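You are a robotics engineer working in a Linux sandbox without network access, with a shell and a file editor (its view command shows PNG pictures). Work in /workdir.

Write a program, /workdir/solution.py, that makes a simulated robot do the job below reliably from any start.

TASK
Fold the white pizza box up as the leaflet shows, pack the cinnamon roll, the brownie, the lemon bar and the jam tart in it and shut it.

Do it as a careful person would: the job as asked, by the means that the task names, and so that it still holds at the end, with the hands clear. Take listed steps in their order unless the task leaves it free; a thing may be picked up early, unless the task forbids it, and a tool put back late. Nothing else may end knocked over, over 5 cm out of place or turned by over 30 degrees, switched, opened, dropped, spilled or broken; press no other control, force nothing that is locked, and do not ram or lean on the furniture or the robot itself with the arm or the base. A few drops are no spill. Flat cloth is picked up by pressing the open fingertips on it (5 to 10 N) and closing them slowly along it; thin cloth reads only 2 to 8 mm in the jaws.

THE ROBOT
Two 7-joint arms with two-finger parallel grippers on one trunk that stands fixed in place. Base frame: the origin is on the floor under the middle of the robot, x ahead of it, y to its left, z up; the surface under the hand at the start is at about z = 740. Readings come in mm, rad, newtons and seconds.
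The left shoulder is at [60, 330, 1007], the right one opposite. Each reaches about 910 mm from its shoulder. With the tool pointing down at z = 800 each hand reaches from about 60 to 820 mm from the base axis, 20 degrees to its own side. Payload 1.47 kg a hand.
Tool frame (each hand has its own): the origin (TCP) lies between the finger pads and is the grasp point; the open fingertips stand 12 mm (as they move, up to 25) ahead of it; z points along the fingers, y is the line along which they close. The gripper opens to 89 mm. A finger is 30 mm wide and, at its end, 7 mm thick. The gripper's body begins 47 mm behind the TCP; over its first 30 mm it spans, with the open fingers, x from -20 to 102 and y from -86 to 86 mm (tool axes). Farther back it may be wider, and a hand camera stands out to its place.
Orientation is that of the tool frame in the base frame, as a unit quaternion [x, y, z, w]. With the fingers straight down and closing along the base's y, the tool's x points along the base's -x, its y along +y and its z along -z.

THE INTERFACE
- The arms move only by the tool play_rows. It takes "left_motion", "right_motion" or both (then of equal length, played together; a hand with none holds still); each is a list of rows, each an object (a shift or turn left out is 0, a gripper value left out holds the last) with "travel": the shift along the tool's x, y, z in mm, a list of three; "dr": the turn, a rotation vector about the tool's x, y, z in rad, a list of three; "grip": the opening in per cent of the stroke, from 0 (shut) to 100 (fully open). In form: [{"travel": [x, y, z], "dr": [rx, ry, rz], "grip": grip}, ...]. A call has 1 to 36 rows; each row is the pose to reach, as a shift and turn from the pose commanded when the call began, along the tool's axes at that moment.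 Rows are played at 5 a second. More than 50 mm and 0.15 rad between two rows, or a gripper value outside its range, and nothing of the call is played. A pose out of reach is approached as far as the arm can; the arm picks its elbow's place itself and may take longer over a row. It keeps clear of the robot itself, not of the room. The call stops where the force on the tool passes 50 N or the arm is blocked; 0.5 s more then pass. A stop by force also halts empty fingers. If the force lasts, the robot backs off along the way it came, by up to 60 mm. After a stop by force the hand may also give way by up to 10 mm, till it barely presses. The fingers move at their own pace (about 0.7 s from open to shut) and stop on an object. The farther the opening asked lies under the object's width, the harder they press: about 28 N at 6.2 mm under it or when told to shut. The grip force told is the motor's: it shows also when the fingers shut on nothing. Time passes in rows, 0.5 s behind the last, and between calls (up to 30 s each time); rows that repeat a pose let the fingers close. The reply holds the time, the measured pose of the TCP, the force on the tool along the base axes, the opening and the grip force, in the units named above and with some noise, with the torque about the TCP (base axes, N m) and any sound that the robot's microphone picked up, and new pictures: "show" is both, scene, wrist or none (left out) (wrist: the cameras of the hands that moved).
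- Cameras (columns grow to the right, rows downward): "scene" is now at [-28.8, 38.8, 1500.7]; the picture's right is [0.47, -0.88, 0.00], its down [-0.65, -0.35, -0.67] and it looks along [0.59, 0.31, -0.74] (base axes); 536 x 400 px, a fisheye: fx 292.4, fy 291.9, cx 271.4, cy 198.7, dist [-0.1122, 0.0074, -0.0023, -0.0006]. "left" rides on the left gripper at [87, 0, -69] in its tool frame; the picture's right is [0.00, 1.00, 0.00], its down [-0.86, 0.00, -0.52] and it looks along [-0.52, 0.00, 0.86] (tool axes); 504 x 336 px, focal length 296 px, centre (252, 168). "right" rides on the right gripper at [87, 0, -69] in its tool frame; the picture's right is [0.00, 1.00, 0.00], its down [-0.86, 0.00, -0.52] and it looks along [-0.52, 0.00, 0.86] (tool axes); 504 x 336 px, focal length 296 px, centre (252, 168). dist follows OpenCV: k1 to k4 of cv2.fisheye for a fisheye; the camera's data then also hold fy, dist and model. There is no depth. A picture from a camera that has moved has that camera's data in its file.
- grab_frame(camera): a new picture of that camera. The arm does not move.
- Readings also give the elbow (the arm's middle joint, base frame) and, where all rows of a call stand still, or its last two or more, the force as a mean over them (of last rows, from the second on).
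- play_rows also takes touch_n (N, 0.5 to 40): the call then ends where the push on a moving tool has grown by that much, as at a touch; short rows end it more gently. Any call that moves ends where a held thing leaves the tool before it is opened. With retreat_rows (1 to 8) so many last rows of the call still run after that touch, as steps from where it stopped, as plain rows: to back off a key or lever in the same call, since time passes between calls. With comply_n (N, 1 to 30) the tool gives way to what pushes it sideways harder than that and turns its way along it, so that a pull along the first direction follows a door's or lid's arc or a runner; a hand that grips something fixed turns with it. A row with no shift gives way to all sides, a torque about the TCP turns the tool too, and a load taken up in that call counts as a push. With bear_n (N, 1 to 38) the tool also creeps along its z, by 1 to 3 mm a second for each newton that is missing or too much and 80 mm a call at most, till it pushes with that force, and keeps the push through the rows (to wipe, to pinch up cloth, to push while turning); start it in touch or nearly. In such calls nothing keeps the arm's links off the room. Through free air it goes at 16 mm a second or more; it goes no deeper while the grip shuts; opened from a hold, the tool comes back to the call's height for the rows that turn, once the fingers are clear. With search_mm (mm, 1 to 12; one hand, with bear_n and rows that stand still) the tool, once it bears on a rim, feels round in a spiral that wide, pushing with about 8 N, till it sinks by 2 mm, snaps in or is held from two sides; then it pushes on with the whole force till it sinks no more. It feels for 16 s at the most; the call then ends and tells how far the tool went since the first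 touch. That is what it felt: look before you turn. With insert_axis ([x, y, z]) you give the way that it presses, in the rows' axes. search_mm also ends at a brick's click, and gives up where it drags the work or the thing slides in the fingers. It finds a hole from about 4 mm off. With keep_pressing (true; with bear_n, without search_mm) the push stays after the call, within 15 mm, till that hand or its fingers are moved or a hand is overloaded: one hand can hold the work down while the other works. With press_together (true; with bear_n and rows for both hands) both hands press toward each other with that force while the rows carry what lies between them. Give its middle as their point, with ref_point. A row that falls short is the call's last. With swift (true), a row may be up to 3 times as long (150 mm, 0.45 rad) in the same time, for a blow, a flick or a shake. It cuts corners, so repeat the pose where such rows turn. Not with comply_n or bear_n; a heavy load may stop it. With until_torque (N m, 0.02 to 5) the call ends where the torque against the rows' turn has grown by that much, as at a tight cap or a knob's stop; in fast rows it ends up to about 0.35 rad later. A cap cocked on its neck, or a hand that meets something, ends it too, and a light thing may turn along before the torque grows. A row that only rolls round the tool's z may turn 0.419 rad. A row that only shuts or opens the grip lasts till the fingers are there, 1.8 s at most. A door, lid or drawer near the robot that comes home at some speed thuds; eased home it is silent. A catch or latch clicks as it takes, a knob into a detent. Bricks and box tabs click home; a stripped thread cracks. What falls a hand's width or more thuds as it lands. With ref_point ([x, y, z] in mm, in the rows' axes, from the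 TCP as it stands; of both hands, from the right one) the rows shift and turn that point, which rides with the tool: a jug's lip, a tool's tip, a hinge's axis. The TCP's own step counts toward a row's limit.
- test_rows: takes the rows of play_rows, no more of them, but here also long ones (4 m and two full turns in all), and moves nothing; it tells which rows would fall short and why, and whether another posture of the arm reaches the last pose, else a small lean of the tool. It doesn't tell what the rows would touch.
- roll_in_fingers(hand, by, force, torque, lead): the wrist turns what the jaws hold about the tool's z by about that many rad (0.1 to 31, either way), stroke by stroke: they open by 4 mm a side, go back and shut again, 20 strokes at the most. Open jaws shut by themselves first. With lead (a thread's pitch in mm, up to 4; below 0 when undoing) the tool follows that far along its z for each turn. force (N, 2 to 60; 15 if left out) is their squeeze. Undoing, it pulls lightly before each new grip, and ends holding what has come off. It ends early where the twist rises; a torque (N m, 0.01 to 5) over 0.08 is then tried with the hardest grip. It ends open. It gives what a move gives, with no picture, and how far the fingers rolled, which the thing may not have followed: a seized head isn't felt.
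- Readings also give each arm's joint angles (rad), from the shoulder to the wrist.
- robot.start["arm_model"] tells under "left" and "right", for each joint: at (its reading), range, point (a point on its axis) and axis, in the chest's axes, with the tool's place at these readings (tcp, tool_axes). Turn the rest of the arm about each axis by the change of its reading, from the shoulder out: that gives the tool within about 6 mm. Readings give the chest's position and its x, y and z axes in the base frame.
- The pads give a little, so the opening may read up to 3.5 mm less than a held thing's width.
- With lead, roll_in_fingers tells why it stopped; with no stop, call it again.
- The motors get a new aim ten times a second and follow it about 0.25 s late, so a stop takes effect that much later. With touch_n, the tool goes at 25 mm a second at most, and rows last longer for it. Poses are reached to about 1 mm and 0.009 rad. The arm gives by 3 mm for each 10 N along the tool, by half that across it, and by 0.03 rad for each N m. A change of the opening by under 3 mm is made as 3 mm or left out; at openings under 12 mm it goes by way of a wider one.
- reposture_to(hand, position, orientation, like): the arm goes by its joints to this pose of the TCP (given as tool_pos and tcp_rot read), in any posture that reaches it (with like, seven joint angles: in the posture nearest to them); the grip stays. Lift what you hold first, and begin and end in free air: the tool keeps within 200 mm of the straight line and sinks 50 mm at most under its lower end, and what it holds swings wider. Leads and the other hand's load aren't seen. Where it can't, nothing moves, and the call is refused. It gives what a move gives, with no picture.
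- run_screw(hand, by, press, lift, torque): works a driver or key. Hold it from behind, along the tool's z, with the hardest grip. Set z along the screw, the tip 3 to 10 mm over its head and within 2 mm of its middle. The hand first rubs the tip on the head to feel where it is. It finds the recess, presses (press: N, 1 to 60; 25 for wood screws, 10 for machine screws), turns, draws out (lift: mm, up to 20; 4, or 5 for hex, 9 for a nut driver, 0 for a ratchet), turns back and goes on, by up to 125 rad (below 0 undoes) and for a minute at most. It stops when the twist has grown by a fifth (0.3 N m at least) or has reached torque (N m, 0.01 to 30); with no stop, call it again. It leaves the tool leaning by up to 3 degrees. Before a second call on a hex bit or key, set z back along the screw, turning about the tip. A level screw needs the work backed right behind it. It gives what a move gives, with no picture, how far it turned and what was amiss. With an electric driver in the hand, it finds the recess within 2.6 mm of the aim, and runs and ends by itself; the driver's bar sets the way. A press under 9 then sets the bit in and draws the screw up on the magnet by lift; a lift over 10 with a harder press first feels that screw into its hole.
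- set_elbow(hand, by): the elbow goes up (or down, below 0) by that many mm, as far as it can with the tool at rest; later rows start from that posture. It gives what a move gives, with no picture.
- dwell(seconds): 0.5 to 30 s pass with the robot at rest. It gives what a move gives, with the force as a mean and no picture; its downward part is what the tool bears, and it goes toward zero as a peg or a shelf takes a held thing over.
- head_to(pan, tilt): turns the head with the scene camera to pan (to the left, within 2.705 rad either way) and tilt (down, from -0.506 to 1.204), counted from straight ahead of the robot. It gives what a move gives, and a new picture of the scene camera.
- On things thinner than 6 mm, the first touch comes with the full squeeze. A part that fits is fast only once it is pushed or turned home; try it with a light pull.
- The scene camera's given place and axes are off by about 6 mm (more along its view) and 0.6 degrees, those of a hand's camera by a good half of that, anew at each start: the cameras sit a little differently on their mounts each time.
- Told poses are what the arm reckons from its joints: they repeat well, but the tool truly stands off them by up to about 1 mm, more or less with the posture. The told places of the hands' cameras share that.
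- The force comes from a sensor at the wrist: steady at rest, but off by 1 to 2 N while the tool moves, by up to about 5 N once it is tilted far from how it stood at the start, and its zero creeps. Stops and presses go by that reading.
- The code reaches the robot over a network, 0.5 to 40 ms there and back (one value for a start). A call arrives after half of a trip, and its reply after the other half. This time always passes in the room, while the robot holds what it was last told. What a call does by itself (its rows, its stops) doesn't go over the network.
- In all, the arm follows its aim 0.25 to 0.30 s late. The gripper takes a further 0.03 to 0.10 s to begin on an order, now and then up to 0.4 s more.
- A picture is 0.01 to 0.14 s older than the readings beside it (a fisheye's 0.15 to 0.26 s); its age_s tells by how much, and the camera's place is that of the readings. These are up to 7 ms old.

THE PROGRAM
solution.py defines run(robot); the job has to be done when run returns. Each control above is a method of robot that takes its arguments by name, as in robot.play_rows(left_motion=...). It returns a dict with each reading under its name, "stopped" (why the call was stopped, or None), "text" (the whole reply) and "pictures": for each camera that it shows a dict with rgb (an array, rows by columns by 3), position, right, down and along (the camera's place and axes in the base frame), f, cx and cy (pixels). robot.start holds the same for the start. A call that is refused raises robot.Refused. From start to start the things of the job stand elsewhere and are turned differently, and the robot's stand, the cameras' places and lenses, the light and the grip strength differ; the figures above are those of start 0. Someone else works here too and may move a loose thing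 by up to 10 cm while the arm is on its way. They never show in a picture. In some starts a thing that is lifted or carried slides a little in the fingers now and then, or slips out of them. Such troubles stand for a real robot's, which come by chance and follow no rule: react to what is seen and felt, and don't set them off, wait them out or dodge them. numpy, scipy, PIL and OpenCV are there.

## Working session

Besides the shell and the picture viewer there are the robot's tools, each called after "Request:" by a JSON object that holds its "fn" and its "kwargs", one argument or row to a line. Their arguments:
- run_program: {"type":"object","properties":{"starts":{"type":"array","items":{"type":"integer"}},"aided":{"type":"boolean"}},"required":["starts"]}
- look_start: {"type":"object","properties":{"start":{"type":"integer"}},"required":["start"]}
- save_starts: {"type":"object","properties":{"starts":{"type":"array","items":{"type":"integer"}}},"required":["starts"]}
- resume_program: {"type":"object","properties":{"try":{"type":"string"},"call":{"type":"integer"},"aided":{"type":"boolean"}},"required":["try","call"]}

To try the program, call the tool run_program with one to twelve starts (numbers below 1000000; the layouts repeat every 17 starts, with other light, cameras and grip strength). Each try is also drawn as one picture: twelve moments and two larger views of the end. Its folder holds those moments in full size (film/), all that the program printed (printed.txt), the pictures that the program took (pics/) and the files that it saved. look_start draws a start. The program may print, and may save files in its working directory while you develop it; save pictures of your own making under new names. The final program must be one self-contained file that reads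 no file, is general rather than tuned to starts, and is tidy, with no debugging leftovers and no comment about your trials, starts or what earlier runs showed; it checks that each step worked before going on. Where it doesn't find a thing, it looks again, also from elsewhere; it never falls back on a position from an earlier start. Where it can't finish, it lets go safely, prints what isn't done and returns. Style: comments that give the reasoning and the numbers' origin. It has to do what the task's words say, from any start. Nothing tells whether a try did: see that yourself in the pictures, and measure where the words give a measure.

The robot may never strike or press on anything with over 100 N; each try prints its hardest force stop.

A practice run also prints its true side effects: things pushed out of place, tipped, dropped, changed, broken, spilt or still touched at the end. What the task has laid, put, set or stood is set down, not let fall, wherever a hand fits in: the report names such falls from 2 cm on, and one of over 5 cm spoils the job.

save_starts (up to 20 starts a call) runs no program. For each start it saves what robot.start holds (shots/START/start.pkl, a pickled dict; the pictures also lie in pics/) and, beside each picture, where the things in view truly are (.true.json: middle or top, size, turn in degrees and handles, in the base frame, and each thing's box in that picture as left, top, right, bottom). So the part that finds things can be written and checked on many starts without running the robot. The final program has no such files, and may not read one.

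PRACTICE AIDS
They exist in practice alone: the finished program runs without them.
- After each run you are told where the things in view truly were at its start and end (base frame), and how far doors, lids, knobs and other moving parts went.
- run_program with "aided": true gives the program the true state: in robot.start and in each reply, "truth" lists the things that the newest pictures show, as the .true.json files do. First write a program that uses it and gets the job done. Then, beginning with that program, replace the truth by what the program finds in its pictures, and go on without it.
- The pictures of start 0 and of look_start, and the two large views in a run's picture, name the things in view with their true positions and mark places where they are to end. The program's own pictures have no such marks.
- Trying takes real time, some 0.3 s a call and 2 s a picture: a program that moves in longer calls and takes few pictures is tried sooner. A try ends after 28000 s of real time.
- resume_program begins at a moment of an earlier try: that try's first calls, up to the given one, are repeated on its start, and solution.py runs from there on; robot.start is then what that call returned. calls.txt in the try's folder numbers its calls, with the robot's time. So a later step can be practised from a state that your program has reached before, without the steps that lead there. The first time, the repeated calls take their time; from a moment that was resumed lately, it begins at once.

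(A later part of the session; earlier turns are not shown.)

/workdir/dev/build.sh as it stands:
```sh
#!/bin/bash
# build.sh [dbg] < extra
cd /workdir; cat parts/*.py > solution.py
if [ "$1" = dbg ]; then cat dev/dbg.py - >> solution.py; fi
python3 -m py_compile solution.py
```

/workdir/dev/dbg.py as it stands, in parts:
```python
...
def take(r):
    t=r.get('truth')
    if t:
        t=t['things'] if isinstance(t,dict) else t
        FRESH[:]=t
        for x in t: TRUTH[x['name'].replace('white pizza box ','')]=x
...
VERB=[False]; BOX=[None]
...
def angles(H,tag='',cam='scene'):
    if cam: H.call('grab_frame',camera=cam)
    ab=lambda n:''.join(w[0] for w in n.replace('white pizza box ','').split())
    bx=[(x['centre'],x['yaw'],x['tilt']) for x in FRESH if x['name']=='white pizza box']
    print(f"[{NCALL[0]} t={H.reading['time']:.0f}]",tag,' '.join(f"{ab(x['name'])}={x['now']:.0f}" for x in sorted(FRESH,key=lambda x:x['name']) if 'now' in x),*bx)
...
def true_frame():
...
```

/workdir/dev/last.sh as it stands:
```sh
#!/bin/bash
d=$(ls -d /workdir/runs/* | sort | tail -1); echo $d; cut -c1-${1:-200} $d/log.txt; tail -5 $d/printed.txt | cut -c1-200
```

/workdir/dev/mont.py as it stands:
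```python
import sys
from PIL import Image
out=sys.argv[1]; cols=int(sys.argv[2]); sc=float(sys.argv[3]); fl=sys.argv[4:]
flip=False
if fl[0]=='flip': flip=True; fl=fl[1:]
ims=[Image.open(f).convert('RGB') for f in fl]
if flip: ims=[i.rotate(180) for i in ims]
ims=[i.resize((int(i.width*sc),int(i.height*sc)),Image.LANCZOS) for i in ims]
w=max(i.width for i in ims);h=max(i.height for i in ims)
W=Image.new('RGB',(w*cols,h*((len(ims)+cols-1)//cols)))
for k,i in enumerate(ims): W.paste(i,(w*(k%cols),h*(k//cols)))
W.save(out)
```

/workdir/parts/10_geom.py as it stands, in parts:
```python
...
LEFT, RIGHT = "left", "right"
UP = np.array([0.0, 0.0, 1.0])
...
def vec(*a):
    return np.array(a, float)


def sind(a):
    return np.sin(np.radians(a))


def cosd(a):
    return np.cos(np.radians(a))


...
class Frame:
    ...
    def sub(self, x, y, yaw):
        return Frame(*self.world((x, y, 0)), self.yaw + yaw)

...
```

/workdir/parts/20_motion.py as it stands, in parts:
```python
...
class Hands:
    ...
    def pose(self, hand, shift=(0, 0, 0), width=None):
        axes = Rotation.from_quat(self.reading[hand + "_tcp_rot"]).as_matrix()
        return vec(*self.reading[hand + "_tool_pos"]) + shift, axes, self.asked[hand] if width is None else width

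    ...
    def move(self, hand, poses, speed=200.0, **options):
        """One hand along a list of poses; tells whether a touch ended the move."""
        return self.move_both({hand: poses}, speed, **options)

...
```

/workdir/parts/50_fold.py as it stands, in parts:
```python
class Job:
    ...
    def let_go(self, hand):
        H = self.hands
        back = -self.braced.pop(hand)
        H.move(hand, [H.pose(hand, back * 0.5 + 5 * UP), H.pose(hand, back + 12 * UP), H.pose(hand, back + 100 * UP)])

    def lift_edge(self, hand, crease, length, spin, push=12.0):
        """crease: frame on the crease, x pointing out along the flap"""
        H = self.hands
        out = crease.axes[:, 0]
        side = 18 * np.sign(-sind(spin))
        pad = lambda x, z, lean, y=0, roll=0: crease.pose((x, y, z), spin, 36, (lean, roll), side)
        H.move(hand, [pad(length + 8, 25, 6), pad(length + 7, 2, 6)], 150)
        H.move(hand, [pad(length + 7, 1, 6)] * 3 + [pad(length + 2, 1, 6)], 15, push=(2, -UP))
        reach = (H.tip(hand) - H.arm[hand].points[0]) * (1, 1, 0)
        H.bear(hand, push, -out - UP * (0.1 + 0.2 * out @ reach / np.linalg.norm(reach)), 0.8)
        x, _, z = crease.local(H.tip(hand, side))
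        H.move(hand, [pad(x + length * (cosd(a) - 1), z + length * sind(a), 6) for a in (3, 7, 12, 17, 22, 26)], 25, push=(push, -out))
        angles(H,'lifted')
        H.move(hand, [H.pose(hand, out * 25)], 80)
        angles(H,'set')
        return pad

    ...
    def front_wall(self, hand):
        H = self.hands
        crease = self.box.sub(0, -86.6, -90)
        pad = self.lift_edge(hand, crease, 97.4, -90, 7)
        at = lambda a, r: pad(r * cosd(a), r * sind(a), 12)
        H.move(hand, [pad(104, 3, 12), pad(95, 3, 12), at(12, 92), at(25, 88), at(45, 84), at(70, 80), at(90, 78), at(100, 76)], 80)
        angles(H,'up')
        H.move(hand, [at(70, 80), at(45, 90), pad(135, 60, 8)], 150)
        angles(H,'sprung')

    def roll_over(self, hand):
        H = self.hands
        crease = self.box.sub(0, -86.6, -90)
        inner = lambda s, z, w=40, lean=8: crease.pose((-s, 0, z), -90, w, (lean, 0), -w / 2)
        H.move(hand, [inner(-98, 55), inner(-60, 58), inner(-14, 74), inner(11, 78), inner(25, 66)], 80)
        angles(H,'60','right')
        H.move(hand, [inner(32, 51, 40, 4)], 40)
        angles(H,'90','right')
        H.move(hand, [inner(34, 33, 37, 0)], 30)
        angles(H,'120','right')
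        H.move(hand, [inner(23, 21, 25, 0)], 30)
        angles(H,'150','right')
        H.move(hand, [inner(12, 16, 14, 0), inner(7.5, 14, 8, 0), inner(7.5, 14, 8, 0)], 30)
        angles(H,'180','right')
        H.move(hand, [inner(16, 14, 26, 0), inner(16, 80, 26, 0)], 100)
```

Request:
{"fn": "resume_program", "kwargs": {
  "try": "runs/018_start2",
  "call": 43,
  "aided": true
}}

```text
start 2: the program ran to its end; ended at 160 s after 55 calls; force stops 0; side effects: none; picture: runs/019_start2/film.png
truly, at the start (base frame, mm): white pizza box middle [435.0, 121.0, 741.0], turned 8.0 degrees; cinnamon roll middle [687.0, -223.0, 758.0], turned -152.0 degrees; white pizza box inside top [434.0, 122.0, 743.0], turned 8.0 degrees; brownie middle [582.0, -182.0, 755.0], turned -147.0 degrees; lemon bar middle [646.0, -148.0, 755.0], turned -156.0 degrees; jam tart middle [623.0, -257.0, 754.0], turned -152.0 degrees; white pizza box front wall middle [450.0, 12.0, 741.0], turned to -0.0 degrees (shut 90.0, open 0.0); white pizza box right side middle [539.0, 135.0, 741.0], turned to 0.0 degrees (shut 90.0, open 0.0); white pizza box wall top middle [453.0, -15.0, 741.0], turned to -0.0 degrees (shut 90.0, open 0.0); white pizza box right front ear middle [554.0, 24.0, 741.0], turned to -0.0 degrees (shut 90.0, open 0.0); white pizza box left side middle [330.0, 106.0, 741.0], turned to 0.0 degrees (shut 90.0, open 0.0); white pizza box inner wall middle [457.0, -41.0, 741.0], turned to 0.0 degrees (shut 90.0, open 0.0); white pizza box left front ear middle [346.0, -5.0, 741.0], turned to -0.0 degrees (shut 90.0, open 0.0); white pizza box back wall middle [420.0, 230.0, 741.0], turned to -0.0 degrees (shut 90.0, open 0.0); white pizza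 box right back ear middle [524.0, 244.0, 741.0], turned to 0.0 degrees (shut 90.0, open 0.0); white pizza box left back ear middle [316.0, 215.0, 741.0], turned to 0.0 degrees (shut 90.0, open 0.0)
truly, at the end (base frame, mm): white pizza box middle [436.0, 135.0, 742.0], turned 2.0 degrees; white pizza box inside top [435.0, 137.0, 743.0], turned 2.0 degrees; brownie middle [582.0, -182.0, 755.0], turned -147.0 degrees; jam tart middle [623.0, -257.0, 754.0], turned -152.0 degrees; white pizza box right front ear middle [502.0, 49.0, 774.0], turned to 78.0 degrees (shut 90.0, open 0.0); white pizza box left front ear middle [378.0, 45.0, 773.0], turned to 80.4 degrees (shut 90.0, open 0.0); white pizza box front wall middle [440.0, 25.0, 742.0], turned to 0.1 degrees (shut 90.0, open 0.0); white pizza box left back ear middle [368.0, 221.0, 772.0], turned to 78.9 degrees (shut 90.0, open 0.0); white pizza box wall top middle [441.0, -2.0, 742.0], turned to -0.1 degrees (shut 90.0, open 0.0); white pizza box back wall middle [431.0, 245.0, 742.0], turned to 0.0 degrees (shut 90.0, open 0.0); white pizza box inner wall middle [442.0, -28.0, 742.0], turned to -0.1 degrees (shut 90.0, open 0.0); white pizza box left side middle [347.0, 132.0, 764.0], turned to 72.5 degrees (shut 90.0, open 0.0); white pizza box right side middle [525.0, 139.0, 764.0], turned to 69.6 degrees (shut 90.0, open 0.0); white pizza box lid middle [427.0, 350.0, 742.0], turned to -0.0 degrees (shut 90.0, open 0.0); white pizza box right lid wing middle [522.0, 357.0, 742.0], turned to 0.0 degrees (shut 90.0, open 0.0); white pizza box left lid wing middle [332.0, 350.0, 742.0], turned to 0.0 degrees (shut 90.0, open 0.0)
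truly, parts that move: white pizza box front wall turns from 90 (shut) to 0 (open) degrees: -0 at the start, -0 to 14.6 on the way, 0.1 at the end; white pizza box right side turns from 90 (shut) to 0 (open) degrees: 0 at the start, 0 to 128.6 on the way, 69.6 at the end; white pizza box wall top turns from 90 (shut) to 0 (open) degrees: -0 at the start, -0.1 to 10.3 on the way, -0.1 at the end; white pizza box right front ear turns from 90 (shut) to 0 (open) degrees: -0 at the start, -0 to 78.1 on the way, 78 at the end; white pizza box left side turns from 90 (shut) to 0 (open) degrees: 0 at the start, 0 to 130.8 on the way, 72.5 at the end; white pizza box inner wall turns from 90 (shut) to 0 (open) degrees: 0 at the start, -0.1 to 9.1 on the way, -0.1 at the end; white pizza box left front ear turns from 90 (shut) to 0 (open) degrees: -0 at the start, -0 to 146 on the way, 80.4 at the end; white pizza box back wall turns from 90 (shut) to 0 (open) degrees: -0 at the start, -0 to -0 on the way, 0 at the end
```

```bash
cd /workdir; dev/last.sh 150; tail -3 runs/018_start2/calls.txt
```

```text
/workdir/runs/019_start2
     1 run:358 t=85 gap 151 l tip [118.8 134.9  99.8] F [-0.1  0.   0.1] w 35.5 q [ 0.3  0.2 -0.3  2.1  0.4  0.8 -0.2] 
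     2 run:359 t=86 gap 142 r tip [  0.1 -50.  100.7] F [-0.2  0.3 -0.1] w 0.0 q [ 1.1  0.3 -0.3  2.   0.5  0.7  0.4] 
     3 hold:208 t=88 gap 153 r tip [ -0.3 -49.4   6.8] F [ 0.2  0.3 -0.3] w 0.0 
     4 hold:211 t=90 gap 156 r tip [  0.8 -49.3   4.3] F [-2.9 -1.8 24.6] w 0.0 
     5 fold_ear:250 t=91 gap 156 l tip [119.2 135.2  22.3] F [-0.2  0.6  0.1] w 0.0 r tip [  0.9 -49.3   4.3] F [-3.4 -1.9 25.4] w 0.0 
     6 fold_ear:251 t=95 gap 59 l tip [51.8 63.9 21.1] F [-0.7  0.4  0.4] w 0.0 r tip [  0.9 -49.3   4.3] F [-3.2 -1.8 25.2] w 0.0 
     7 fold_ear:252 t=97 gap 59 r tip [  0.9 -49.3   4.3] F [-3.  -1.7 24.8] w 0.0 
[7 t=97] held bw=0 fw=0 iw=-0 lbe=0 lfe=0 llw=0 ls=76 l=-0 lf=0 rlw=0 rs=71 wt=0 ([435.0, 137.0, 741.0], 2.0, 0)
     8 fold_ear:254 t=99 gap 86 l tip [41.6 87.1 85.3] F [ 0.1  0.2 -0.2] w 0.0 r tip [  0.9 -49.2   4.3] F [-2.9 -1.6 24.8] w 0.0 
     9 fold_ear:250 t=101 gap 155 l tip [-119.   135.5   21.4] F [-0.5  0.3 -0.1] w 0.0 r tip [  1.  -49.2   4.3] F [-3.6 -1.7 25.2] w 0.0 
     10 fold_ear:251 t=104 gap 59 l tip [-51.2  63.1  22.7] F [ 0.4  1.  -0.1] w 0.0 r tip [  1.  -49.2   4.3] F [-3.2 -1.8 25.4] w 0.0 
     11 fold_ear:252 t=106 gap 60 r tip [  1.  -49.2   4.3] F [-3.2 -1.7 25. ] w 0.0 
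[11 t=106] held bw=0 fw=0 iw=-0 lbe=144 lfe=0 llw=0 ls=72 l=-0 lf=0 rlw=0 rs=70 wt=0 ([435.0, 137.0, 741.0], 2.0, 0)
     12 fold_ear:254 t=107 gap 88 l tip [-42.1  88.1  85. ] F [ 0.3  0.4 -0.4] w 0.0 r tip [  1.  -49.2   4.3] F [-2.8 -1.6 24.7] w 0.0 
     13 let_go:216 t=109 gap 73 r tip [  0.6 -48.3  87.1] F [-0.2 -0.3  0.1] w 0.0 
     14 run:363 t=111 gap 156 l tip [ -0.4  55.6 100.8] F [ 0.   0.1 -0.1] w 0.0 r tip [-118.2 -134.    99.9] F [ 0.1 -0.   0. ] w 0.0 
[14 t=111]  bw=-0 fw=0 iw=-0 lfe=0 llw=0 ls=71 l=0 lf=0 rfe=0 rlw=0 rs=70 wt=0 ([435.0, 137.0, 742.0], 2.0, 0)
     15 hold:208 t=113 gap 143 l tip [-0.1 54.5  8.1] F [-0.1  0.1  0. ] w 0.0 
     16 hold:211 t=116 gap 140 l tip [ 0.1 54.   2.9] F [-2.7  8.8 25.6] w 0.0 
     17 fold_ear:250 t=117 gap 157 l tip [ 0.1 53.9  2.9] F [-2.1  6.9 24.8] w 0.0 r tip [-118.8 -136.3   21.7] F [-0.1 -0.1  0.1] w 0.0 
     18 fold_ear:251 t=120 gap 60 l tip [ 0.2 53.6  2.9] F [-1.9  6.6 24.6] w 0.0 r tip [-51.6 -62.7  22.3] F [ 0.4 -0.4  0.1] w 0.0 
     19 fold_ear:252 t=122 gap 60 l tip [ 0.4 53.5  2.7] F [-2.   6.4 24.5] w 0.0 
[19 t=122] held bw=0 fw=0 iw=-0 lfe=146 llw=0 ls=73 l=-0 lf=0 rlw=0 rs=70 wt=0 ([436.0, 136.0, 741.0], 2.0, 0)
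     20 fold_ear:254 t=123 gap 90 l tip [ 0.4 53.3  2.7] F [-1.9  6.1 24.6] w 0.0 r tip [-41.6 -88.   84.8] F [-0.2 -0.2  0. ] w 0.0 
     21 fold_ear:250 t=125 gap 156 l tip [ 0.6 53.2  2.7] F [-1.7  5.8 24.1] w 0.0 r tip [ 118.7 -135.5   21.4] F [ 0.2 -0.  -0.1] w 0.0 
     22 fold_ear:251 t=129 gap 61 l tip [ 0.5 52.7  2.7] F [-1.6  5.5 24.1] w 0.0 r tip [ 52.2 -64.4  22.4] F [-0.6 -0.4  0.7] w 0.0 
     23 fold_ear:252 t=131 gap 60 l tip [ 0.5 52.6  2.7] F [-1.4  5.1 24. ] w 0.0 
[23 t=131] held bw=0 fw=0 iw=-0 lfe=80 llw=0 ls=72 l=-0 lf=0 rlw=0 rs=70 wt=0 ([436.0, 135.0, 741.0], 2.0, 0)
     24 fold_ear:254 t=133 gap 88 l tip [ 0.6 52.5  2.7] F [-1.3  4.8 23.7] w 0.0 r tip [ 41.1 -88.1  84.8] F [-0.2 -0.1  0.2] w 0.0 
     25 run:367 t=135 gap 152 l tip [ 0.6 52.4  2.7] F [-2.5  6.1 26.2] w 0.0 r tip [  -0.7 -179.9   89.9] F [-0.2 -0.1  0.1] w 35.5 
[25 t=135]  bw=0 fw=0 iw=-0 lfe=80 llw=0 ls=72 l=-0 lf=0 rfe=78 rlw=0 rs=70 wt=0 ([436.0, 135.0, 741.0], 2.0, 0)
     26 lift_edge:224 t=136 gap 133 l tip [-0.6 54.4  2.7] F [-1.6  5.  24.3] w 0.0 r tip [   1.  -172.8    4.1] F [ 0.2 -0.1  0. ] w 35.5 
     27 lift_edge:225 t=138 gap 129 l tip [-0.7 54.1  2.7] F [-1.4  5.2 23.9] w 0.0 r tip [  -0.3 -169.1    3.7] F [ 0.  -1.9  2.5] w 35.5 
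     28 lift_edge:227 t=139 gap 125 l tip [-0.7 54.1  2.7] F [-1.3  5.2 23.8] w 0.0 r tip [  -0.6 -165.5    3.5] F [-0.5 -5.5  4.4] w 36.4 
     29 lift_edge:229 t=142 gap 120 l tip [-0.7 54.1  2.7] F [-1.4  5.2 23.9] w 0.0 r tip [  -0.5 -155.7   43.5] F [-0.1 -4.4 -0.1] w 36.4 
[29 t=142] lifted bw=0 fw=15 iw=9 lfe=80 llw=0 ls=72 l=-0 lf=0 rfe=78 rlw=0 rs=70 wt=10 ([436.0, 135.0, 741.0], 2.0, 0)
     30 lift_edge:231 t=143 gap 143 l tip [-0.7 54.   2.7] F [-1.5  5.1 24. ] w 0.0 r tip [  -0.4 -177.4   45.7] F [-0.1 -0.3  0.4] w 35.5 
[30 t=143] set bw=0 fw=0 iw=-0 lfe=80 llw=0 ls=72 l=-0 lf=0 rfe=78 rlw=0 rs=70 wt=-0 ([436.0, 135.0, 741.0], 2.0, 0)
     31 front_wall:261 t=147 gap 39 l tip [-0.6 53.8  2.7] F [-1.1  4.3 23.4] w 0.0 r tip [  0.3 -56.   78.9] F [ 0.2 -0.1 -0.1] w 35.5 
[31 t=147] up bw=0 fw=0 iw=-0 lfe=80 llw=0 ls=72 l=-0 lf=0 rlw=0 rs=70 wt=-0 ([436.0, 134.0, 741.0], 2.0, 0)
     32 front_wall:263 t=149 gap 174 l tip [-0.6 53.6  2.7] F [-1.8  4.5 26.1] w 0.0 r tip [  -0.1 -204.3   62.6] F [ 0.2 -0.2  0.1] w 35.5 
[32 t=149] sprung bw=0 fw=0 iw=-0 lfe=80 llw=0 ls=72 l=-0 lf=0 rfe=78 rlw=0 rs=70 wt=-0 ([436.0, 134.0, 741.0], 2.0, 0)
     33 roll_over:270 t=152 gap 51 l tip [-0.6 53.5  2.7] F [-1.6  3.9 25.7] w 0.0 r tip [  0.1 -81.   62.8] F [-0.  -0.3  0.3] w 39.6 
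[33 t=152] 60 bw=0 fw=0 iw=-0 lbe=79 lfe=80 llw=0 ls=72 l=-0 lf=0 rfe=78 rlw=0 rs=70 wt=-0 ([436.0, 134.0, 741.0], 2.0, 0)
     34 roll_over:272 t=153 gap 36 l tip [-0.6 53.5  2.7] F [-1.4  3.9 25.5] w 0.0 r tip [ -0.3 -75.1  48.8] F [0.  0.1 0.1] w 39.6 
[34 t=153] 90 bw=0 fw=0 iw=-0 lbe=79 lfe=80 llw=0 ls=72 l=-0 lf=0 rfe=78 rlw=0 rs=70 wt=-0 ([436.0, 134.0, 741.0], 2.0, 0)
     35 roll_over:274 t=154 gap 26 l tip [-0.5 53.4  2.7] F [-1.3  3.8 25.3] w 0.0 r tip [  0.4 -70.8  33.4] F [ 0.1 -0.3  0.1] w 36.4 
[35 t=154] 120 bw=0 fw=0 iw=-0 lbe=79 lfe=80 llw=0 ls=72 l=-0 lf=0 rfe=78 rlw=0 rs=70 wt=-0 ([436.0, 134.0, 741.0], 2.0, 0)
     36 roll_over:276 t=156 gap 32 l tip [-0.5 53.4  2.7] F [-1.4  3.6 25.5] w 0.0 r tip [  0.1 -75.9  20.7] F [ 0.1 -0.1  0. ] w 25.2 
[36 t=156] 150 bw=0 fw=0 iw=-0 lfe=80 llw=0 ls=72 l=-0 lf=0 rfe=78 rlw=0 rs=70 wt=-0 ([436.0, 134.0, 741.0], 2.0, 0)
     37 roll_over:278 t=157 gap 45 l tip [-0.5 53.3  2.7] F [-1.2  3.7 25.4] w 0.0 r tip [ -0.5 -83.1  14.9] F [-0.2  0.1  0.2] w 8.4 
[37 t=157] 180 bw=0 fw=0 iw=-0 lfe=80 llw=0 ls=72 l=-0 lf=0 rfe=78 rlw=0 rs=70 wt=-0 ([436.0, 134.0, 741.0], 2.0, 0)
     38 roll_over:280 t=159 gap 50 l tip [-0.4 53.3  2.7] F [-1.   3.7 25.2] w 0.0 r tip [  0.2 -83.3  79.9] F [0.  0.  0.3] w 26.4 
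     39 let_go:216 t=160 gap 43 l tip [-0.5 55.9 91.2] F [ 0.   0.5 -0.5] w 0.0 
[39 t=160]  bw=0 fw=0 iw=-0 lfe=80 llw=0 ls=72 l=-0 lf=0 rfe=78 rlw=0 rs=70 wt=-0 ([436.0, 135.0, 742.0], 2.0, 0)
41 80.3 s play_rows
42 81.9 s play_rows
43 81.9 s grab_frame
```

```bash
cd /workdir; python3 - <<'E'
s=open('parts/50_fold.py').read()
s=s.replace("def lift_edge(self, hand, crease, length, spin, push=12.0):","def lift_edge(self, hand, crease, length, spin, push=12.0, top=33):")
s=s.replace("for a in (3, 7, 12, 17, 22, 26)], 25, push=(push, -out))","for a in np.linspace(3, top, 7)], 0.55 * length,\n               push=(push, -out * cosd(top / 2) - UP * sind(top / 2)))")
s=s.replace("97.4, -90, 7)","97.4, -90, 7, 42)")
open('parts/50_fold.py','w').write(s)
E
dev/build.sh dbg <<'E'
def run(robot):
    take(robot.start); J=Job(robot); H=J.hands
    def loc(cam='scene'):
        angles(H,cam=cam); J.box=BOX[0]=true_frame() or J.box; return J.box
    VERB[0]=True; H.asked[RIGHT]=36; H.asked[LEFT]=0; J.braced[LEFT]=vec(-5,-3,0)
    B=loc()
    J.front_wall(RIGHT)
    J.roll_over(RIGHT)
    J.let_go(LEFT); loc()
E
grep -n grab runs/019_start2/calls.txt | tail -12
```

```text
71:71 131.1 s grab_frame
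74:74 134.6 s grab_frame
79:79 141.9 s grab_frame
81:81 143.0 s grab_frame
83:83 146.8 s grab_frame
85:85 148.8 s grab_frame
87:87 151.8 s grab_frame
89:89 152.8 s grab_frame
91:91 154.5 s grab_frame
93:93 155.7 s grab_frame
95:95 157.1 s grab_frame
98:98 160.4 s grab_frame
```

Request:
{"fn": "resume_program", "kwargs": {
  "try": "runs/019_start2",
  "call": 73,
  "aided": true
}}

```text
start 2: the program crashed; ended at 161 s after 23 calls; force stops 0; side effects: bakebox is still touched; bakebox inner is still touched; picture: runs/020_start2/film.png
truly, at the start (base frame, mm): white pizza box middle [435.0, 121.0, 741.0], turned 8.0 degrees; cinnamon roll middle [687.0, -223.0, 758.0], turned -152.0 degrees; white pizza box inside top [434.0, 122.0, 743.0], turned 8.0 degrees; brownie middle [582.0, -182.0, 755.0], turned -147.0 degrees; lemon bar middle [646.0, -148.0, 755.0], turned -156.0 degrees; jam tart middle [623.0, -257.0, 754.0], turned -152.0 degrees; white pizza box front wall middle [450.0, 12.0, 741.0], turned to -0.0 degrees (shut 90.0, open 0.0); white pizza box right side middle [539.0, 135.0, 741.0], turned to 0.0 degrees (shut 90.0, open 0.0); white pizza box wall top middle [453.0, -15.0, 741.0], turned to -0.0 degrees (shut 90.0, open 0.0); white pizza box right front ear middle [554.0, 24.0, 741.0], turned to -0.0 degrees (shut 90.0, open 0.0); white pizza box left side middle [330.0, 106.0, 741.0], turned to 0.0 degrees (shut 90.0, open 0.0); white pizza box inner wall middle [457.0, -41.0, 741.0], turned to 0.0 degrees (shut 90.0, open 0.0); white pizza box left front ear middle [346.0, -5.0, 741.0], turned to -0.0 degrees (shut 90.0, open 0.0); white pizza box back wall middle [420.0, 230.0, 741.0], turned to -0.0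 degrees (shut 90.0, open 0.0); white pizza box right back ear middle [524.0, 244.0, 741.0], turned to 0.0 degrees (shut 90.0, open 0.0); white pizza box left back ear middle [316.0, 215.0, 741.0], turned to 0.0 degrees (shut 90.0, open 0.0)
truly, at the end (base frame, mm): white pizza box middle [436.0, 134.0, 741.0], turned 2.0 degrees; white pizza box inside top [436.0, 136.0, 743.0], turned 2.0 degrees; brownie middle [582.0, -182.0, 755.0], turned -147.0 degrees; white pizza box inner wall middle [440.0, 42.0, 818.0], turned to 20.0 degrees (shut 90.0, open 0.0); white pizza box wall top middle [440.0, 40.0, 791.0], turned to -2.7 degrees (shut 90.0, open 0.0); white pizza box back wall middle [432.0, 245.0, 742.0], turned to 0.0 degrees (shut 90.0, open 0.0); white pizza box front wall middle [440.0, 44.0, 765.0], turned to 80.9 degrees (shut 90.0, open 0.0); white pizza box left back ear middle [366.0, 220.0, 773.0], turned to 78.9 degrees (shut 90.0, open 0.0); white pizza box right back ear middle [499.0, 225.0, 773.0], turned to 79.0 degrees (shut 90.0, open 0.0); white pizza box left front ear middle [376.0, 46.0, 775.0], turned to 85.5 degrees (shut 90.0, open 0.0); white pizza box right front ear middle [504.0, 52.0, 775.0], turned to 85.5 degrees (shut 90.0, open 0.0); white pizza box left side middle [346.0, 131.0, 763.0], turned to 66.8 degrees (shut 90.0, open 0.0); white pizza box right side middle [527.0, 138.0, 763.0], turned to 67.0 degrees (shut 90.0, open 0.0); white pizza box lid middle [427.0, 349.0, 742.0], turned to -0.0 degrees (shut 90.0, open 0.0); white pizza box left lid wing middle [332.0, 349.0, 742.0], turned to 0.0 degrees (shut 90.0, open 0.0); white pizza box lid flap middle [423.0, 450.0, 741.0], turned to 0.0 degrees (shut 90.0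, open 0.0)
truly, parts that move: white pizza box front wall turns from 90 (shut) to 0 (open) degrees: -0 at the start, -0 to 103.9 on the way, 80.9 at the end; white pizza box right side turns from 90 (shut) to 0 (open) degrees: 0 at the start, 0 to 74.6 on the way, 67 at the end; white pizza box wall top turns from 90 (shut) to 0 (open) degrees: -0 at the start, -2.7 to 13.4 on the way, -2.7 at the end; white pizza box right front ear turns from 90 (shut) to 0 (open) degrees: -0 at the start, -0 to 140.1 on the way, 85.5 at the end; white pizza box left side turns from 90 (shut) to 0 (open) degrees: 0 at the start, 0 to 76.1 on the way, 66.8 at the end; white pizza box inner wall turns from 90 (shut) to 0 (open) degrees: 0 at the start, -0.9 to 73.2 on the way, 20 at the end; white pizza box left front ear turns from 90 (shut) to 0 (open) degrees: -0 at the start, -0 to 146 on the way, 85.5 at the end; white pizza box back wall turns from 90 (shut) to 0 (open) degrees: -0 at the start, -0 to -0 on the way, 0 at the end
Traceback (most recent call last):
  File "solution.py", line 360, in run
    J.roll_over(RIGHT)
    ~~~~~~~~~~~^^^^^^^
  File "solution.py", line 281, in roll_over
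    H.move(hand, [inner(16, 14, 26, 0), inner(16, 80, 26, 0)], 100)
    ~~~~~~^^^^^^^^^^^^^^^^^^^^^^^^^^^^^^^^^^^^^^^^^^^^^^^^^^^^^^^^^
  File "solution.py", line 180, in move
    return self.move_both({hand: poses}, speed, **options)
           ~~~~~~~~~~~~~~^^^^^^^^^^^^^^^^^^^^^^^^^^^^^^^^^
  File "solution.py", line 174, in move_both
    raise Trouble(reply["stopped"])
<run_path>.Trouble: stopped in row 5 (right hand): the held thing left the tool; the commanded pose is now the measured one
```

```bash
cd /workdir; dev/last.sh 170 | sed 's/ bw=-\?0//; s/ llw=-\?0//; s/ rlw=-\?0//; s/ lf=-\?0//; s/ l=-\?0//; s/l tip .* r tip/r tip/'
```

```text
/workdir/runs/020_start2
[0 t=135]  fw=0 iw=-0 lbe=79 lfe=80 ls=72 rbe=79 rfe=78 rs=70 wt=0 ([436.0, 135.0, 741.0], 2.0, 0)
     1 lift_edge:224 t=136 gap 133 r tip [   0.8 -173.3    3.7] F [0.3 0.1 0.7] w 35.5 
     2 lift_edge:225 t=138 gap 128 r tip [  -0.5 -168.6    3.5] F [ 0.1 -1.6  2.6] w 35.5 
     3 lift_edge:227 t=139 gap 125 r tip [  -0.4 -165.8    3.4] F [-0.9 -5.3  3.9] w 36.4 
     4 lift_edge:229 t=142 gap 108 r tip [  -0.4 -139.9   67. ] F [-0.5 -5.   1.6] w 36.4 
[4 t=142] lifted fw=28 iw=12 lbe=79 lfe=80 ls=72 rbe=79 rfe=78 rs=70 wt=13 ([436.0, 135.0, 741.0], 2.0, 0)
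     5 lift_edge:232 t=143 gap 130 r tip [   0.1 -162.2   68.2] F [ 0.3  0.1 -0.3] w 35.5 
[5 t=143] set fw=6 iw=-1 lbe=79 lfe=80 ls=72 rbe=79 rfe=78 rs=70 wt=-1 ([436.0, 135.0, 741.0], 2.0, 0)
     6 front_wall:262 t=147 gap 39 r tip [  0.1 -56.4  79.9] F [ 0.2 -2.5  3.2] w 36.0 
[6 t=147] up fw=95 iw=6 lbe=79 lfe=107 ls=72 rbe=79 rfe=104 rs=70 wt=8 ([436.0, 135.0, 741.0], 2.0, 0)
     7 front_wall:264 t=150 gap 172 r tip [   0.7 -203.5   63.1] F [ 0.3 -0.3  0. ] w 35.5 
[7 t=150] sprung fw=39 iw=1 lbe=79 lfe=80 ls=72 rbe=79 rfe=78 rs=70 wt=0 ([436.0, 134.0, 741.0], 2.0, 0)
     8 roll_over:271 t=153 gap 50 r tip [  0.6 -80.7  66.1] F [-1.1 -1.3  4.7] w 43.9 
[8 t=153] 60 fw=86 iw=7 lbe=79 lfe=88 ls=72 rbe=79 rfe=88 rs=70 wt=8 ([436.0, 134.0, 741.0], 2.0, 0)
     9 roll_over:273 t=155 gap 34 r tip [  0.7 -72.4  56.5] F [-3.2 -1.  11.2] w 43.6 
[9 t=155] 90 fw=91 iw=7 lbe=79 lfe=93 ls=72 rbe=79 rfe=93 rs=70 wt=8 ([436.0, 134.0, 741.0], 2.0, 0)
     10 roll_over:275 t=156 gap 18 r tip [  1.2 -61.   54.4] F [-9.1  0.9 31.8] w 42.8 
[10 t=156] 120 fw=104 iw=-0 lbe=79 lfe=143 ls=69 rbe=79 rfe=140 rs=68 wt=5 ([436.0, 134.0, 741.0], 2.0, 0)
     11 roll_over:277 t=158 gap 17 r tip [  1.4 -73.4  37.2] F [-5.5 -2.9 19.3] w 64.0 
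[11 t=158] 150 fw=78 iw=55 lbe=79 lfe=85 ls=67 rbe=79 rfe=85 rs=66 wt=11 ([436.0, 134.0, 741.0], 2.0, 0)
     12 roll_over:279 t=159 gap 24 r tip [  1.3 -82.8  28.4] F [-6.  -6.3 18.3] w 66.8 
[12 t=159] 180 fw=65 iw=73 lfe=82 ls=67 rbe=79 rfe=81 rs=67 wt=13 ([436.0, 134.0, 741.0], 2.0, 0)
   !! 13 roll_over:281 stopped in row 5 (right hand): the held thing left the tool; the commanded pose is now the measured one
     13 roll_over:281 t=161 gap 45 r tip [  0.1 -85.7  63. ] F [-0.7 -2.2  2. ] w 34.0 STOP
    return self.move_both({hand: poses}, speed, **options)
           ~~~~~~~~~~~~~~^^^^^^^^^^^^^^^^^^^^^^^^^^^^^^^^^
  File "solution.py", line 174, in move_both
    raise Trouble(reply["stopped"])
<run_path>.Trouble: stopped in row 5 (right hand): the held thing left the tool; the commanded pose is now the measured one
```

```bash
cd /workdir; ls runs/020_start2/pics/*.png; python3 dev/mont.py dev/a.png 3 1 $(ls runs/020_start2/pics/*right.png | tail -5) runs/020_start2/film/$(ls runs/020_start2/film | tail -1); grep -h "rs=1[3-9]" runs/0{09,10,11,12}*/log.txt runs/0{09,10,11,12}*/printed.txt | cut -c1-200 | head
```

```text
runs/020_start2/pics/097_scene.png
runs/020_start2/pics/103_scene.png
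runs/020_start2/pics/105_scene.png
runs/020_start2/pics/107_scene.png
runs/020_start2/pics/109_scene.png
runs/020_start2/pics/111_right.png
runs/020_start2/pics/113_right.png
runs/020_start2/pics/115_right.png
runs/020_start2/pics/117_right.png
runs/020_start2/pics/120_right.png
[4] held bw=0 fw=0 iw=-0 lbe=0 lfe=0 ls=1 rbe=-6 rfe=-7 rs=138 wt=-0 ([436.0, 126.0, 741.0], 8.0, 0)
[7] pressed bw=0 fw=0 iw=-0 lbe=0 lfe=0 ls=1 rbe=-22 rfe=-22 rs=144 wt=-0 ([436.0, 126.0, 741.0], 8.0, 0)
[10] pressed bw=0 fw=0 iw=-0 lbe=0 lfe=0 ls=1 rbe=-75 rfe=-75 rs=160 wt=-0 ([436.0, 126.0, 741.0], 8.0, 0)
```

View /workdir/dev/a.png

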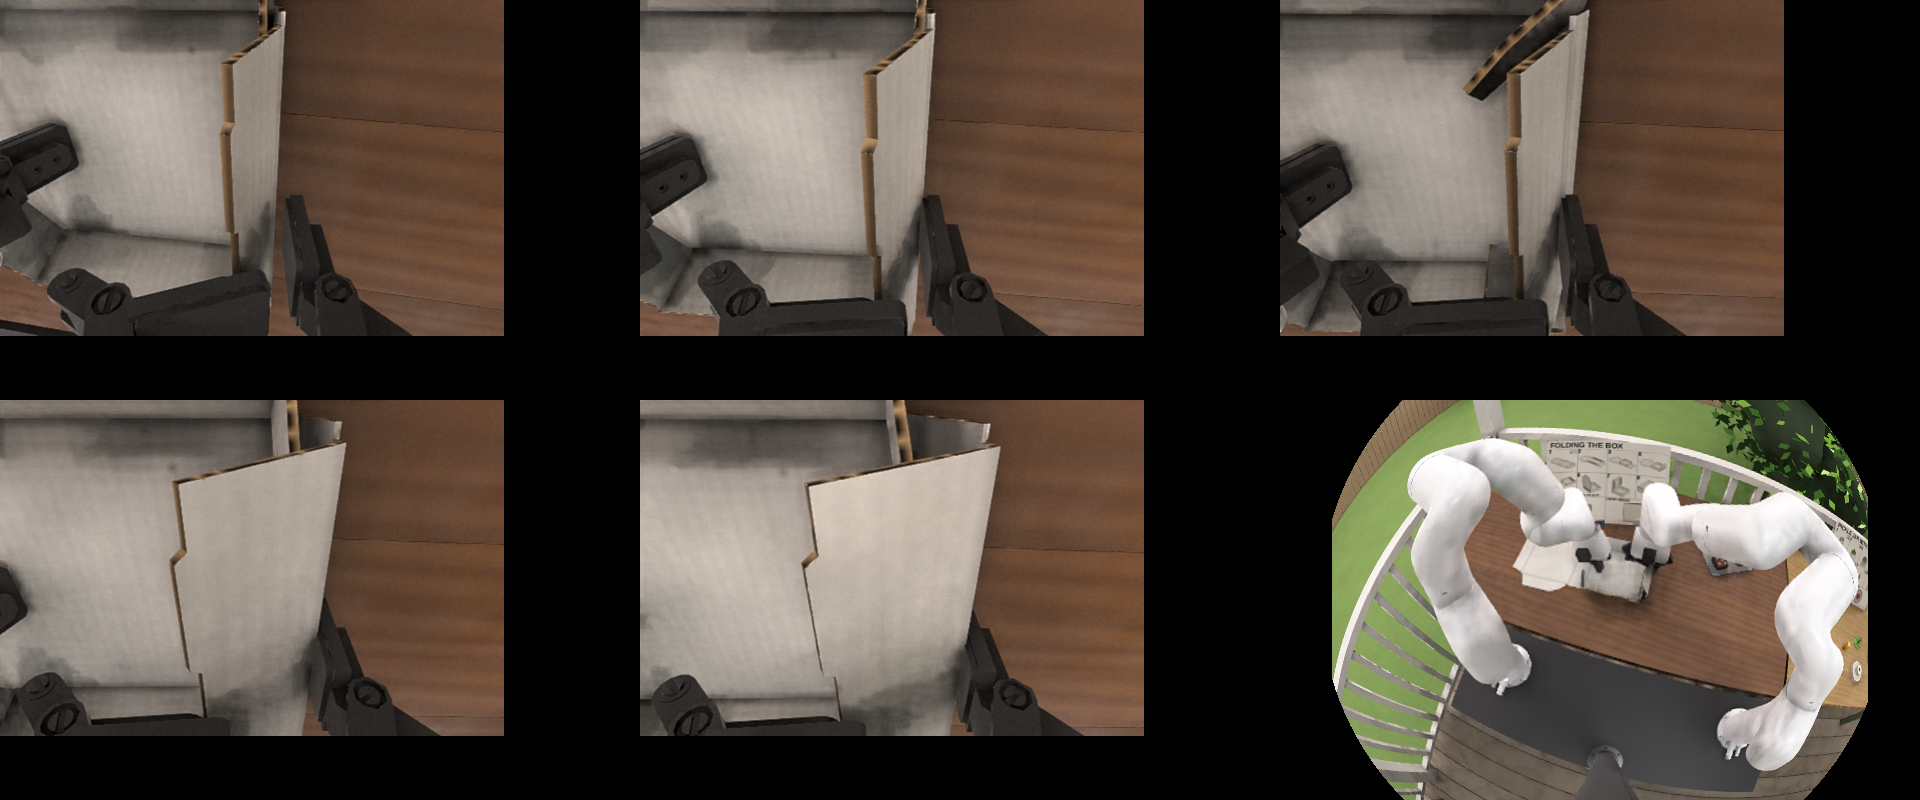

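```bash
cd /workdir; python3 - <<'E'
s=open('parts/50_fold.py').read()
s=s[:s.index('    def roll_over')]+'''    def roll_over(self, hand):
        H = self.hands
        crease = self.box.sub(0, -86.6, -90)
        inner = lambda s, z, w=0, lean=0: crease.pose((-s, 0, z), -90, w, (lean, 0), -w / 2)
        H.move(hand, [inner(-105, 46, 0, 8)])
        H.move(hand, [inner(-56, 62, 0, 8), inner(-13, 86, 0, 8), inner(10, 88, 0, 8)], 80)
        angles(H,'a','right')
        H.move(hand, [inner(24, 83, 0, 8), inner(34, 74, 0, 8)], 40)
        angles(H,'b','right')
        H.move(hand, [inner(31, 66, 0, 5), inner(33, 55)], 40)
        angles(H,'c','right')
        H.move(hand, [inner(32, 54, 4), inner(32, 53, 40)], 15)
        angles(H,'open','right')
        H.move(hand, [inner(34, 42, 40), inner(32, 30, 35)], 30)
        angles(H,'120','right')
        H.move(hand, [inner(22, 20, 25)], 30)
        angles(H,'150','right')
        H.move(hand, [inner(12, 16, 14, 0), inner(7.5, 14, 8, 0), inner(7.5, 14, 8, 0)], 30)
        angles(H,'180','right')
        H.move(hand, [inner(16, 14, 26, 0)])
        H.move(hand, [inner(16, 80, 26, 0)], 100)
'''
open('parts/50_fold.py','w').write(s)
E
cat > dev/l.sh <<'E'
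#!/bin/bash
/workdir/dev/last.sh 190 | sed 's/ bw=-\?0 / /; s/ llw=-\?0 / /; s/ rlw=-\?0 / /; s/ lf=-\?0 / /; s/ l=-\?0 / /;'"$1"; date
E
chmod +x dev/l.sh
dev/build.sh dbg <<'E'
def run(robot):
    take(robot.start); J=Job(robot); H=J.hands
    def loc(cam='scene'):
        angles(H,cam=cam); J.box=BOX[0]=true_frame() or J.box; return J.box
    VERB[0]=True; H.asked[RIGHT]=36; H.asked[LEFT]=0; J.braced[LEFT]=vec(-5,-3,0)
    B=loc()
    J.roll_over(RIGHT)
    J.let_go(LEFT); loc()
E
sed -n '74,90p' runs/020_start2/calls.txt
```

```text
74 134.6 s grab_frame
75 136.1 s play_rows
76 137.7 s play_rows
77 139.1 s play_rows
78 142.2 s play_rows
79 142.3 s grab_frame
80 143.2 s play_rows
81 143.2 s grab_frame
82 147.2 s play_rows
83 147.2 s grab_frame
84 150.0 s play_rows
85 150.0 s grab_frame
86 153.0 s play_rows
87 153.0 s grab_frame
88 154.6 s play_rows
89 154.6 s grab_frame
90 155.8 s play_rows
```

Request:
{"fn": "resume_program", "kwargs": {
  "try": "runs/020_start2",
  "call": 84,
  "aided": true
}}

```text
start 2: the program crashed; ended at 166 s after 18 calls; force stops 0; side effects: bakebox is still touched; bakebox inner is still touched; picture: runs/021_start2/film.png
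truly, at the start (base frame, mm): white pizza box middle [435.0, 121.0, 741.0], turned 8.0 degrees; cinnamon roll middle [687.0, -223.0, 758.0], turned -152.0 degrees; white pizza box inside top [434.0, 122.0, 743.0], turned 8.0 degrees; brownie middle [582.0, -182.0, 755.0], turned -147.0 degrees; lemon bar middle [646.0, -148.0, 755.0], turned -156.0 degrees; jam tart middle [623.0, -257.0, 754.0], turned -152.0 degrees; white pizza box front wall middle [450.0, 12.0, 741.0], turned to -0.0 degrees (shut 90.0, open 0.0); white pizza box right side middle [539.0, 135.0, 741.0], turned to 0.0 degrees (shut 90.0, open 0.0); white pizza box wall top middle [453.0, -15.0, 741.0], turned to -0.0 degrees (shut 90.0, open 0.0); white pizza box right front ear middle [554.0, 24.0, 741.0], turned to -0.0 degrees (shut 90.0, open 0.0); white pizza box left side middle [330.0, 106.0, 741.0], turned to 0.0 degrees (shut 90.0, open 0.0); white pizza box inner wall middle [457.0, -41.0, 741.0], turned to 0.0 degrees (shut 90.0, open 0.0); white pizza box left front ear middle [346.0, -5.0, 741.0], turned to -0.0 degrees (shut 90.0, open 0.0); white pizza box back wall middle [420.0, 230.0, 741.0], turned to -0.0 degrees (shut 90.0, open 0.0); white pizza box right back ear middle [524.0, 244.0, 741.0], turned to 0.0 degrees (shut 90.0, open 0.0); white pizza box left back ear middle [316.0, 215.0, 741.0], turned to 0.0 degrees (shut 90.0, open 0.0)
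truly, at the end (base frame, mm): white pizza box middle [436.0, 134.0, 741.0], turned 2.0 degrees; white pizza box inside top [436.0, 136.0, 743.0], turned 2.0 degrees; brownie middle [582.0, -182.0, 755.0], turned -147.0 degrees; white pizza box wall top middle [440.0, 45.0, 790.0], turned to 60.7 degrees (shut 90.0, open 0.0); white pizza box inner wall middle [439.0, 68.0, 803.0], turned to 7.9 degrees (shut 90.0, open 0.0); white pizza box front wall middle [440.0, 45.0, 765.0], turned to 83.6 degrees (shut 90.0, open 0.0); white pizza box back wall middle [432.0, 244.0, 741.0], turned to 0.0 degrees (shut 90.0, open 0.0); white pizza box left front ear middle [382.0, 52.0, 770.0], turned to 95.7 degrees (shut 90.0, open 0.0); white pizza box right front ear middle [498.0, 57.0, 770.0], turned to 96.2 degrees (shut 90.0, open 0.0); white pizza box left back ear middle [372.0, 220.0, 770.0], turned to 78.9 degrees (shut 90.0, open 0.0); white pizza box right back ear middle [494.0, 225.0, 770.0], turned to 79.0 degrees (shut 90.0, open 0.0); white pizza box left side middle [350.0, 131.0, 765.0], turned to 78.6 degrees (shut 90.0, open 0.0); white pizza box right side middle [523.0, 138.0, 765.0], turned to 78.3 degrees (shut 90.0, open 0.0); white pizza box lid middle [428.0, 349.0, 741.0], turned to -0.0 degrees (shut 90.0, open 0.0); white pizza box left lid wing middle [332.0, 349.0, 742.0], turned to 0.0 degrees (shut 90.0, open 0.0); white pizza box lid flap middle [423.0, 450.0, 741.0], turned to 0.0 degrees (shut 90.0, open 0.0)
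truly, parts that move: white pizza box front wall turns from 90 (shut) to 0 (open) degrees: -0 at the start, -0 to 99.4 on the way, 83.6 at the end; white pizza box right side turns from 90 (shut) to 0 (open) degrees: 0 at the start, 0 to 79 on the way, 78.3 at the end; white pizza box wall top turns from 90 (shut) to 0 (open) degrees: -0 at the start, -1.2 to 65.3 on the way, 60.7 at the end; white pizza box right front ear turns from 90 (shut) to 0 (open) degrees: -0 at the start, -0 to 130.8 on the way, 96.2 at the end; white pizza box left side turns from 90 (shut) to 0 (open) degrees: 0 at the start, 0 to 78.9 on the way, 78.6 at the end; white pizza box inner wall turns from 90 (shut) to 0 (open) degrees: 0 at the start, -0.9 to 13.1 on the way, 7.9 at the end; white pizza box left front ear turns from 90 (shut) to 0 (open) degrees: -0 at the start, -0 to 130.7 on the way, 95.7 at the end; white pizza box back wall turns from 90 (shut) to 0 (open) degrees: -0 at the start, -0 to -0 on the way, 0 at the end
Traceback (most recent call last):
  File "solution.py", line 365, in run
    J.roll_over(RIGHT)
    ~~~~~~~~~~~^^^^^^^
  File "solution.py", line 287, in roll_over
    H.move(hand, [inner(16, 80, 26, 0)], 100)
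    ~~~~~~^^^^^^^^^^^^^^^^^^^^^^^^^^^^^^^^^^^
  File "solution.py", line 180, in move
    return self.move_both({hand: poses}, speed, **options)
           ~~~~~~~~~~~~~~^^^^^^^^^^^^^^^^^^^^^^^^^^^^^^^^^
  File "solution.py", line 174, in move_both
    raise Trouble(reply["stopped"])
<run_path>.Trouble: stopped in row 2 (right hand): the held thing left the tool; the commanded pose is now the measured one
```

```bash
cd /workdir; dev/l.sh 's/l tip .* r tip/r tip/'; python3 dev/mont.py dev/a.png 4 0.9 $(ls runs/021_start2/pics/*right.png | tail -7) runs/021_start2/film/$(ls runs/021_start2/film | tail -1)
```

```text
/workdir/runs/021_start2
[0 t=150]  fw=39 iw=1 lbe=79 lfe=80 ls=72 rbe=79 rfe=78 rs=70 wt=0 ([436.0, 134.0, 741.0], 2.0, 0)
     1 roll_over:271 t=152 gap 172 r tip [  -0.3 -191.7   45.8] F [ 0.1 -0.5 -0.1] w 0.0 
     2 roll_over:272 t=154 gap 69 r tip [ -0.3 -77.9  87.8] F [-0.2 -2.3 -0.2] w 0.0 
[2 t=154] a fw=95 iw=7 lbe=79 lfe=106 ls=72 rbe=79 rfe=103 rs=70 wt=9 ([436.0, 134.0, 741.0], 2.0, 0)
     3 roll_over:274 t=156 gap 44 r tip [ -0.  -53.9  74.7] F [-1.3 -3.1  2.4] w 0.0 
[3 t=156] b fw=99 iw=13 lbe=79 lfe=126 ls=70 rbe=79 rfe=120 rs=68 wt=30 ([436.0, 134.0, 741.0], 2.0, 0)
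     4 roll_over:276 t=157 gap 27 r tip [  1.2 -50.7  62.3] F [-1.1  0.  10. ] w 0.0 
[4 t=157] c fw=99 iw=13 lbe=79 lfe=128 ls=71 rbe=79 rfe=128 rs=71 wt=48 ([436.0, 134.0, 741.0], 2.0, 0)
     5 roll_over:278 t=159 gap 30 r tip [  1.6 -70.5  59.5] F [-0.5  1.   8.9] w 41.2 
[5 t=159] open fw=99 iw=13 lbe=79 lfe=131 ls=72 rbe=79 rfe=131 rs=72 wt=52 ([436.0, 134.0, 741.0], 2.0, 0)
     6 roll_over:280 t=161 gap 28 r tip [  2.8 -71.2  37.4] F [ 0.7 -1.3  9.4] w 36.0 
[6 t=161] 120 fw=95 iw=8 lbe=79 lfe=120 ls=78 rbe=79 rfe=119 rs=78 wt=61 ([436.0, 134.0, 741.0], 2.0, 0)
     7 roll_over:282 t=162 gap 33 r tip [  3.2 -75.1  31. ] F [-3.1 -3.9 16.7] w 31.2 
[7 t=162] 150 fw=95 iw=7 lbe=79 lfe=116 ls=77 rbe=79 rfe=116 rs=78 wt=58 ([436.0, 134.0, 741.0], 2.0, 0)
     8 roll_over:284 t=164 gap 33 r tip [  3.5 -75.5  30.1] F [-3.2  1.1 22.5] w 31.6 
[8 t=164] 180 fw=94 iw=6 lbe=79 lfe=116 ls=78 rbe=79 rfe=116 rs=78 wt=61 ([436.0, 134.0, 741.0], 2.0, 0)
     9 roll_over:286 t=166 gap 34 r tip [  3.8 -76.8  29.2] F [-2.1  2.  21.7] w 31.9 
   !! 10 roll_over:287 stopped in row 2 (right hand): the held thing left the tool; the commanded pose is now the measured one
     10 roll_over:287 t=166 gap 41 r tip [  0.3 -84.   36.7] F [0.8 0.1 2.1] w 33.1 STOP
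    return self.move_both({hand: poses}, speed, **options)
           ~~~~~~~~~~~~~~^^^^^^^^^^^^^^^^^^^^^^^^^^^^^^^^^
  File "solution.py", line 174, in move_both
    raise Trouble(reply["stopped"])
<run_path>.Trouble: stopped in row 2 (right hand): the held thing left the tool; the commanded pose is now the measured one
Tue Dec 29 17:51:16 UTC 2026
```

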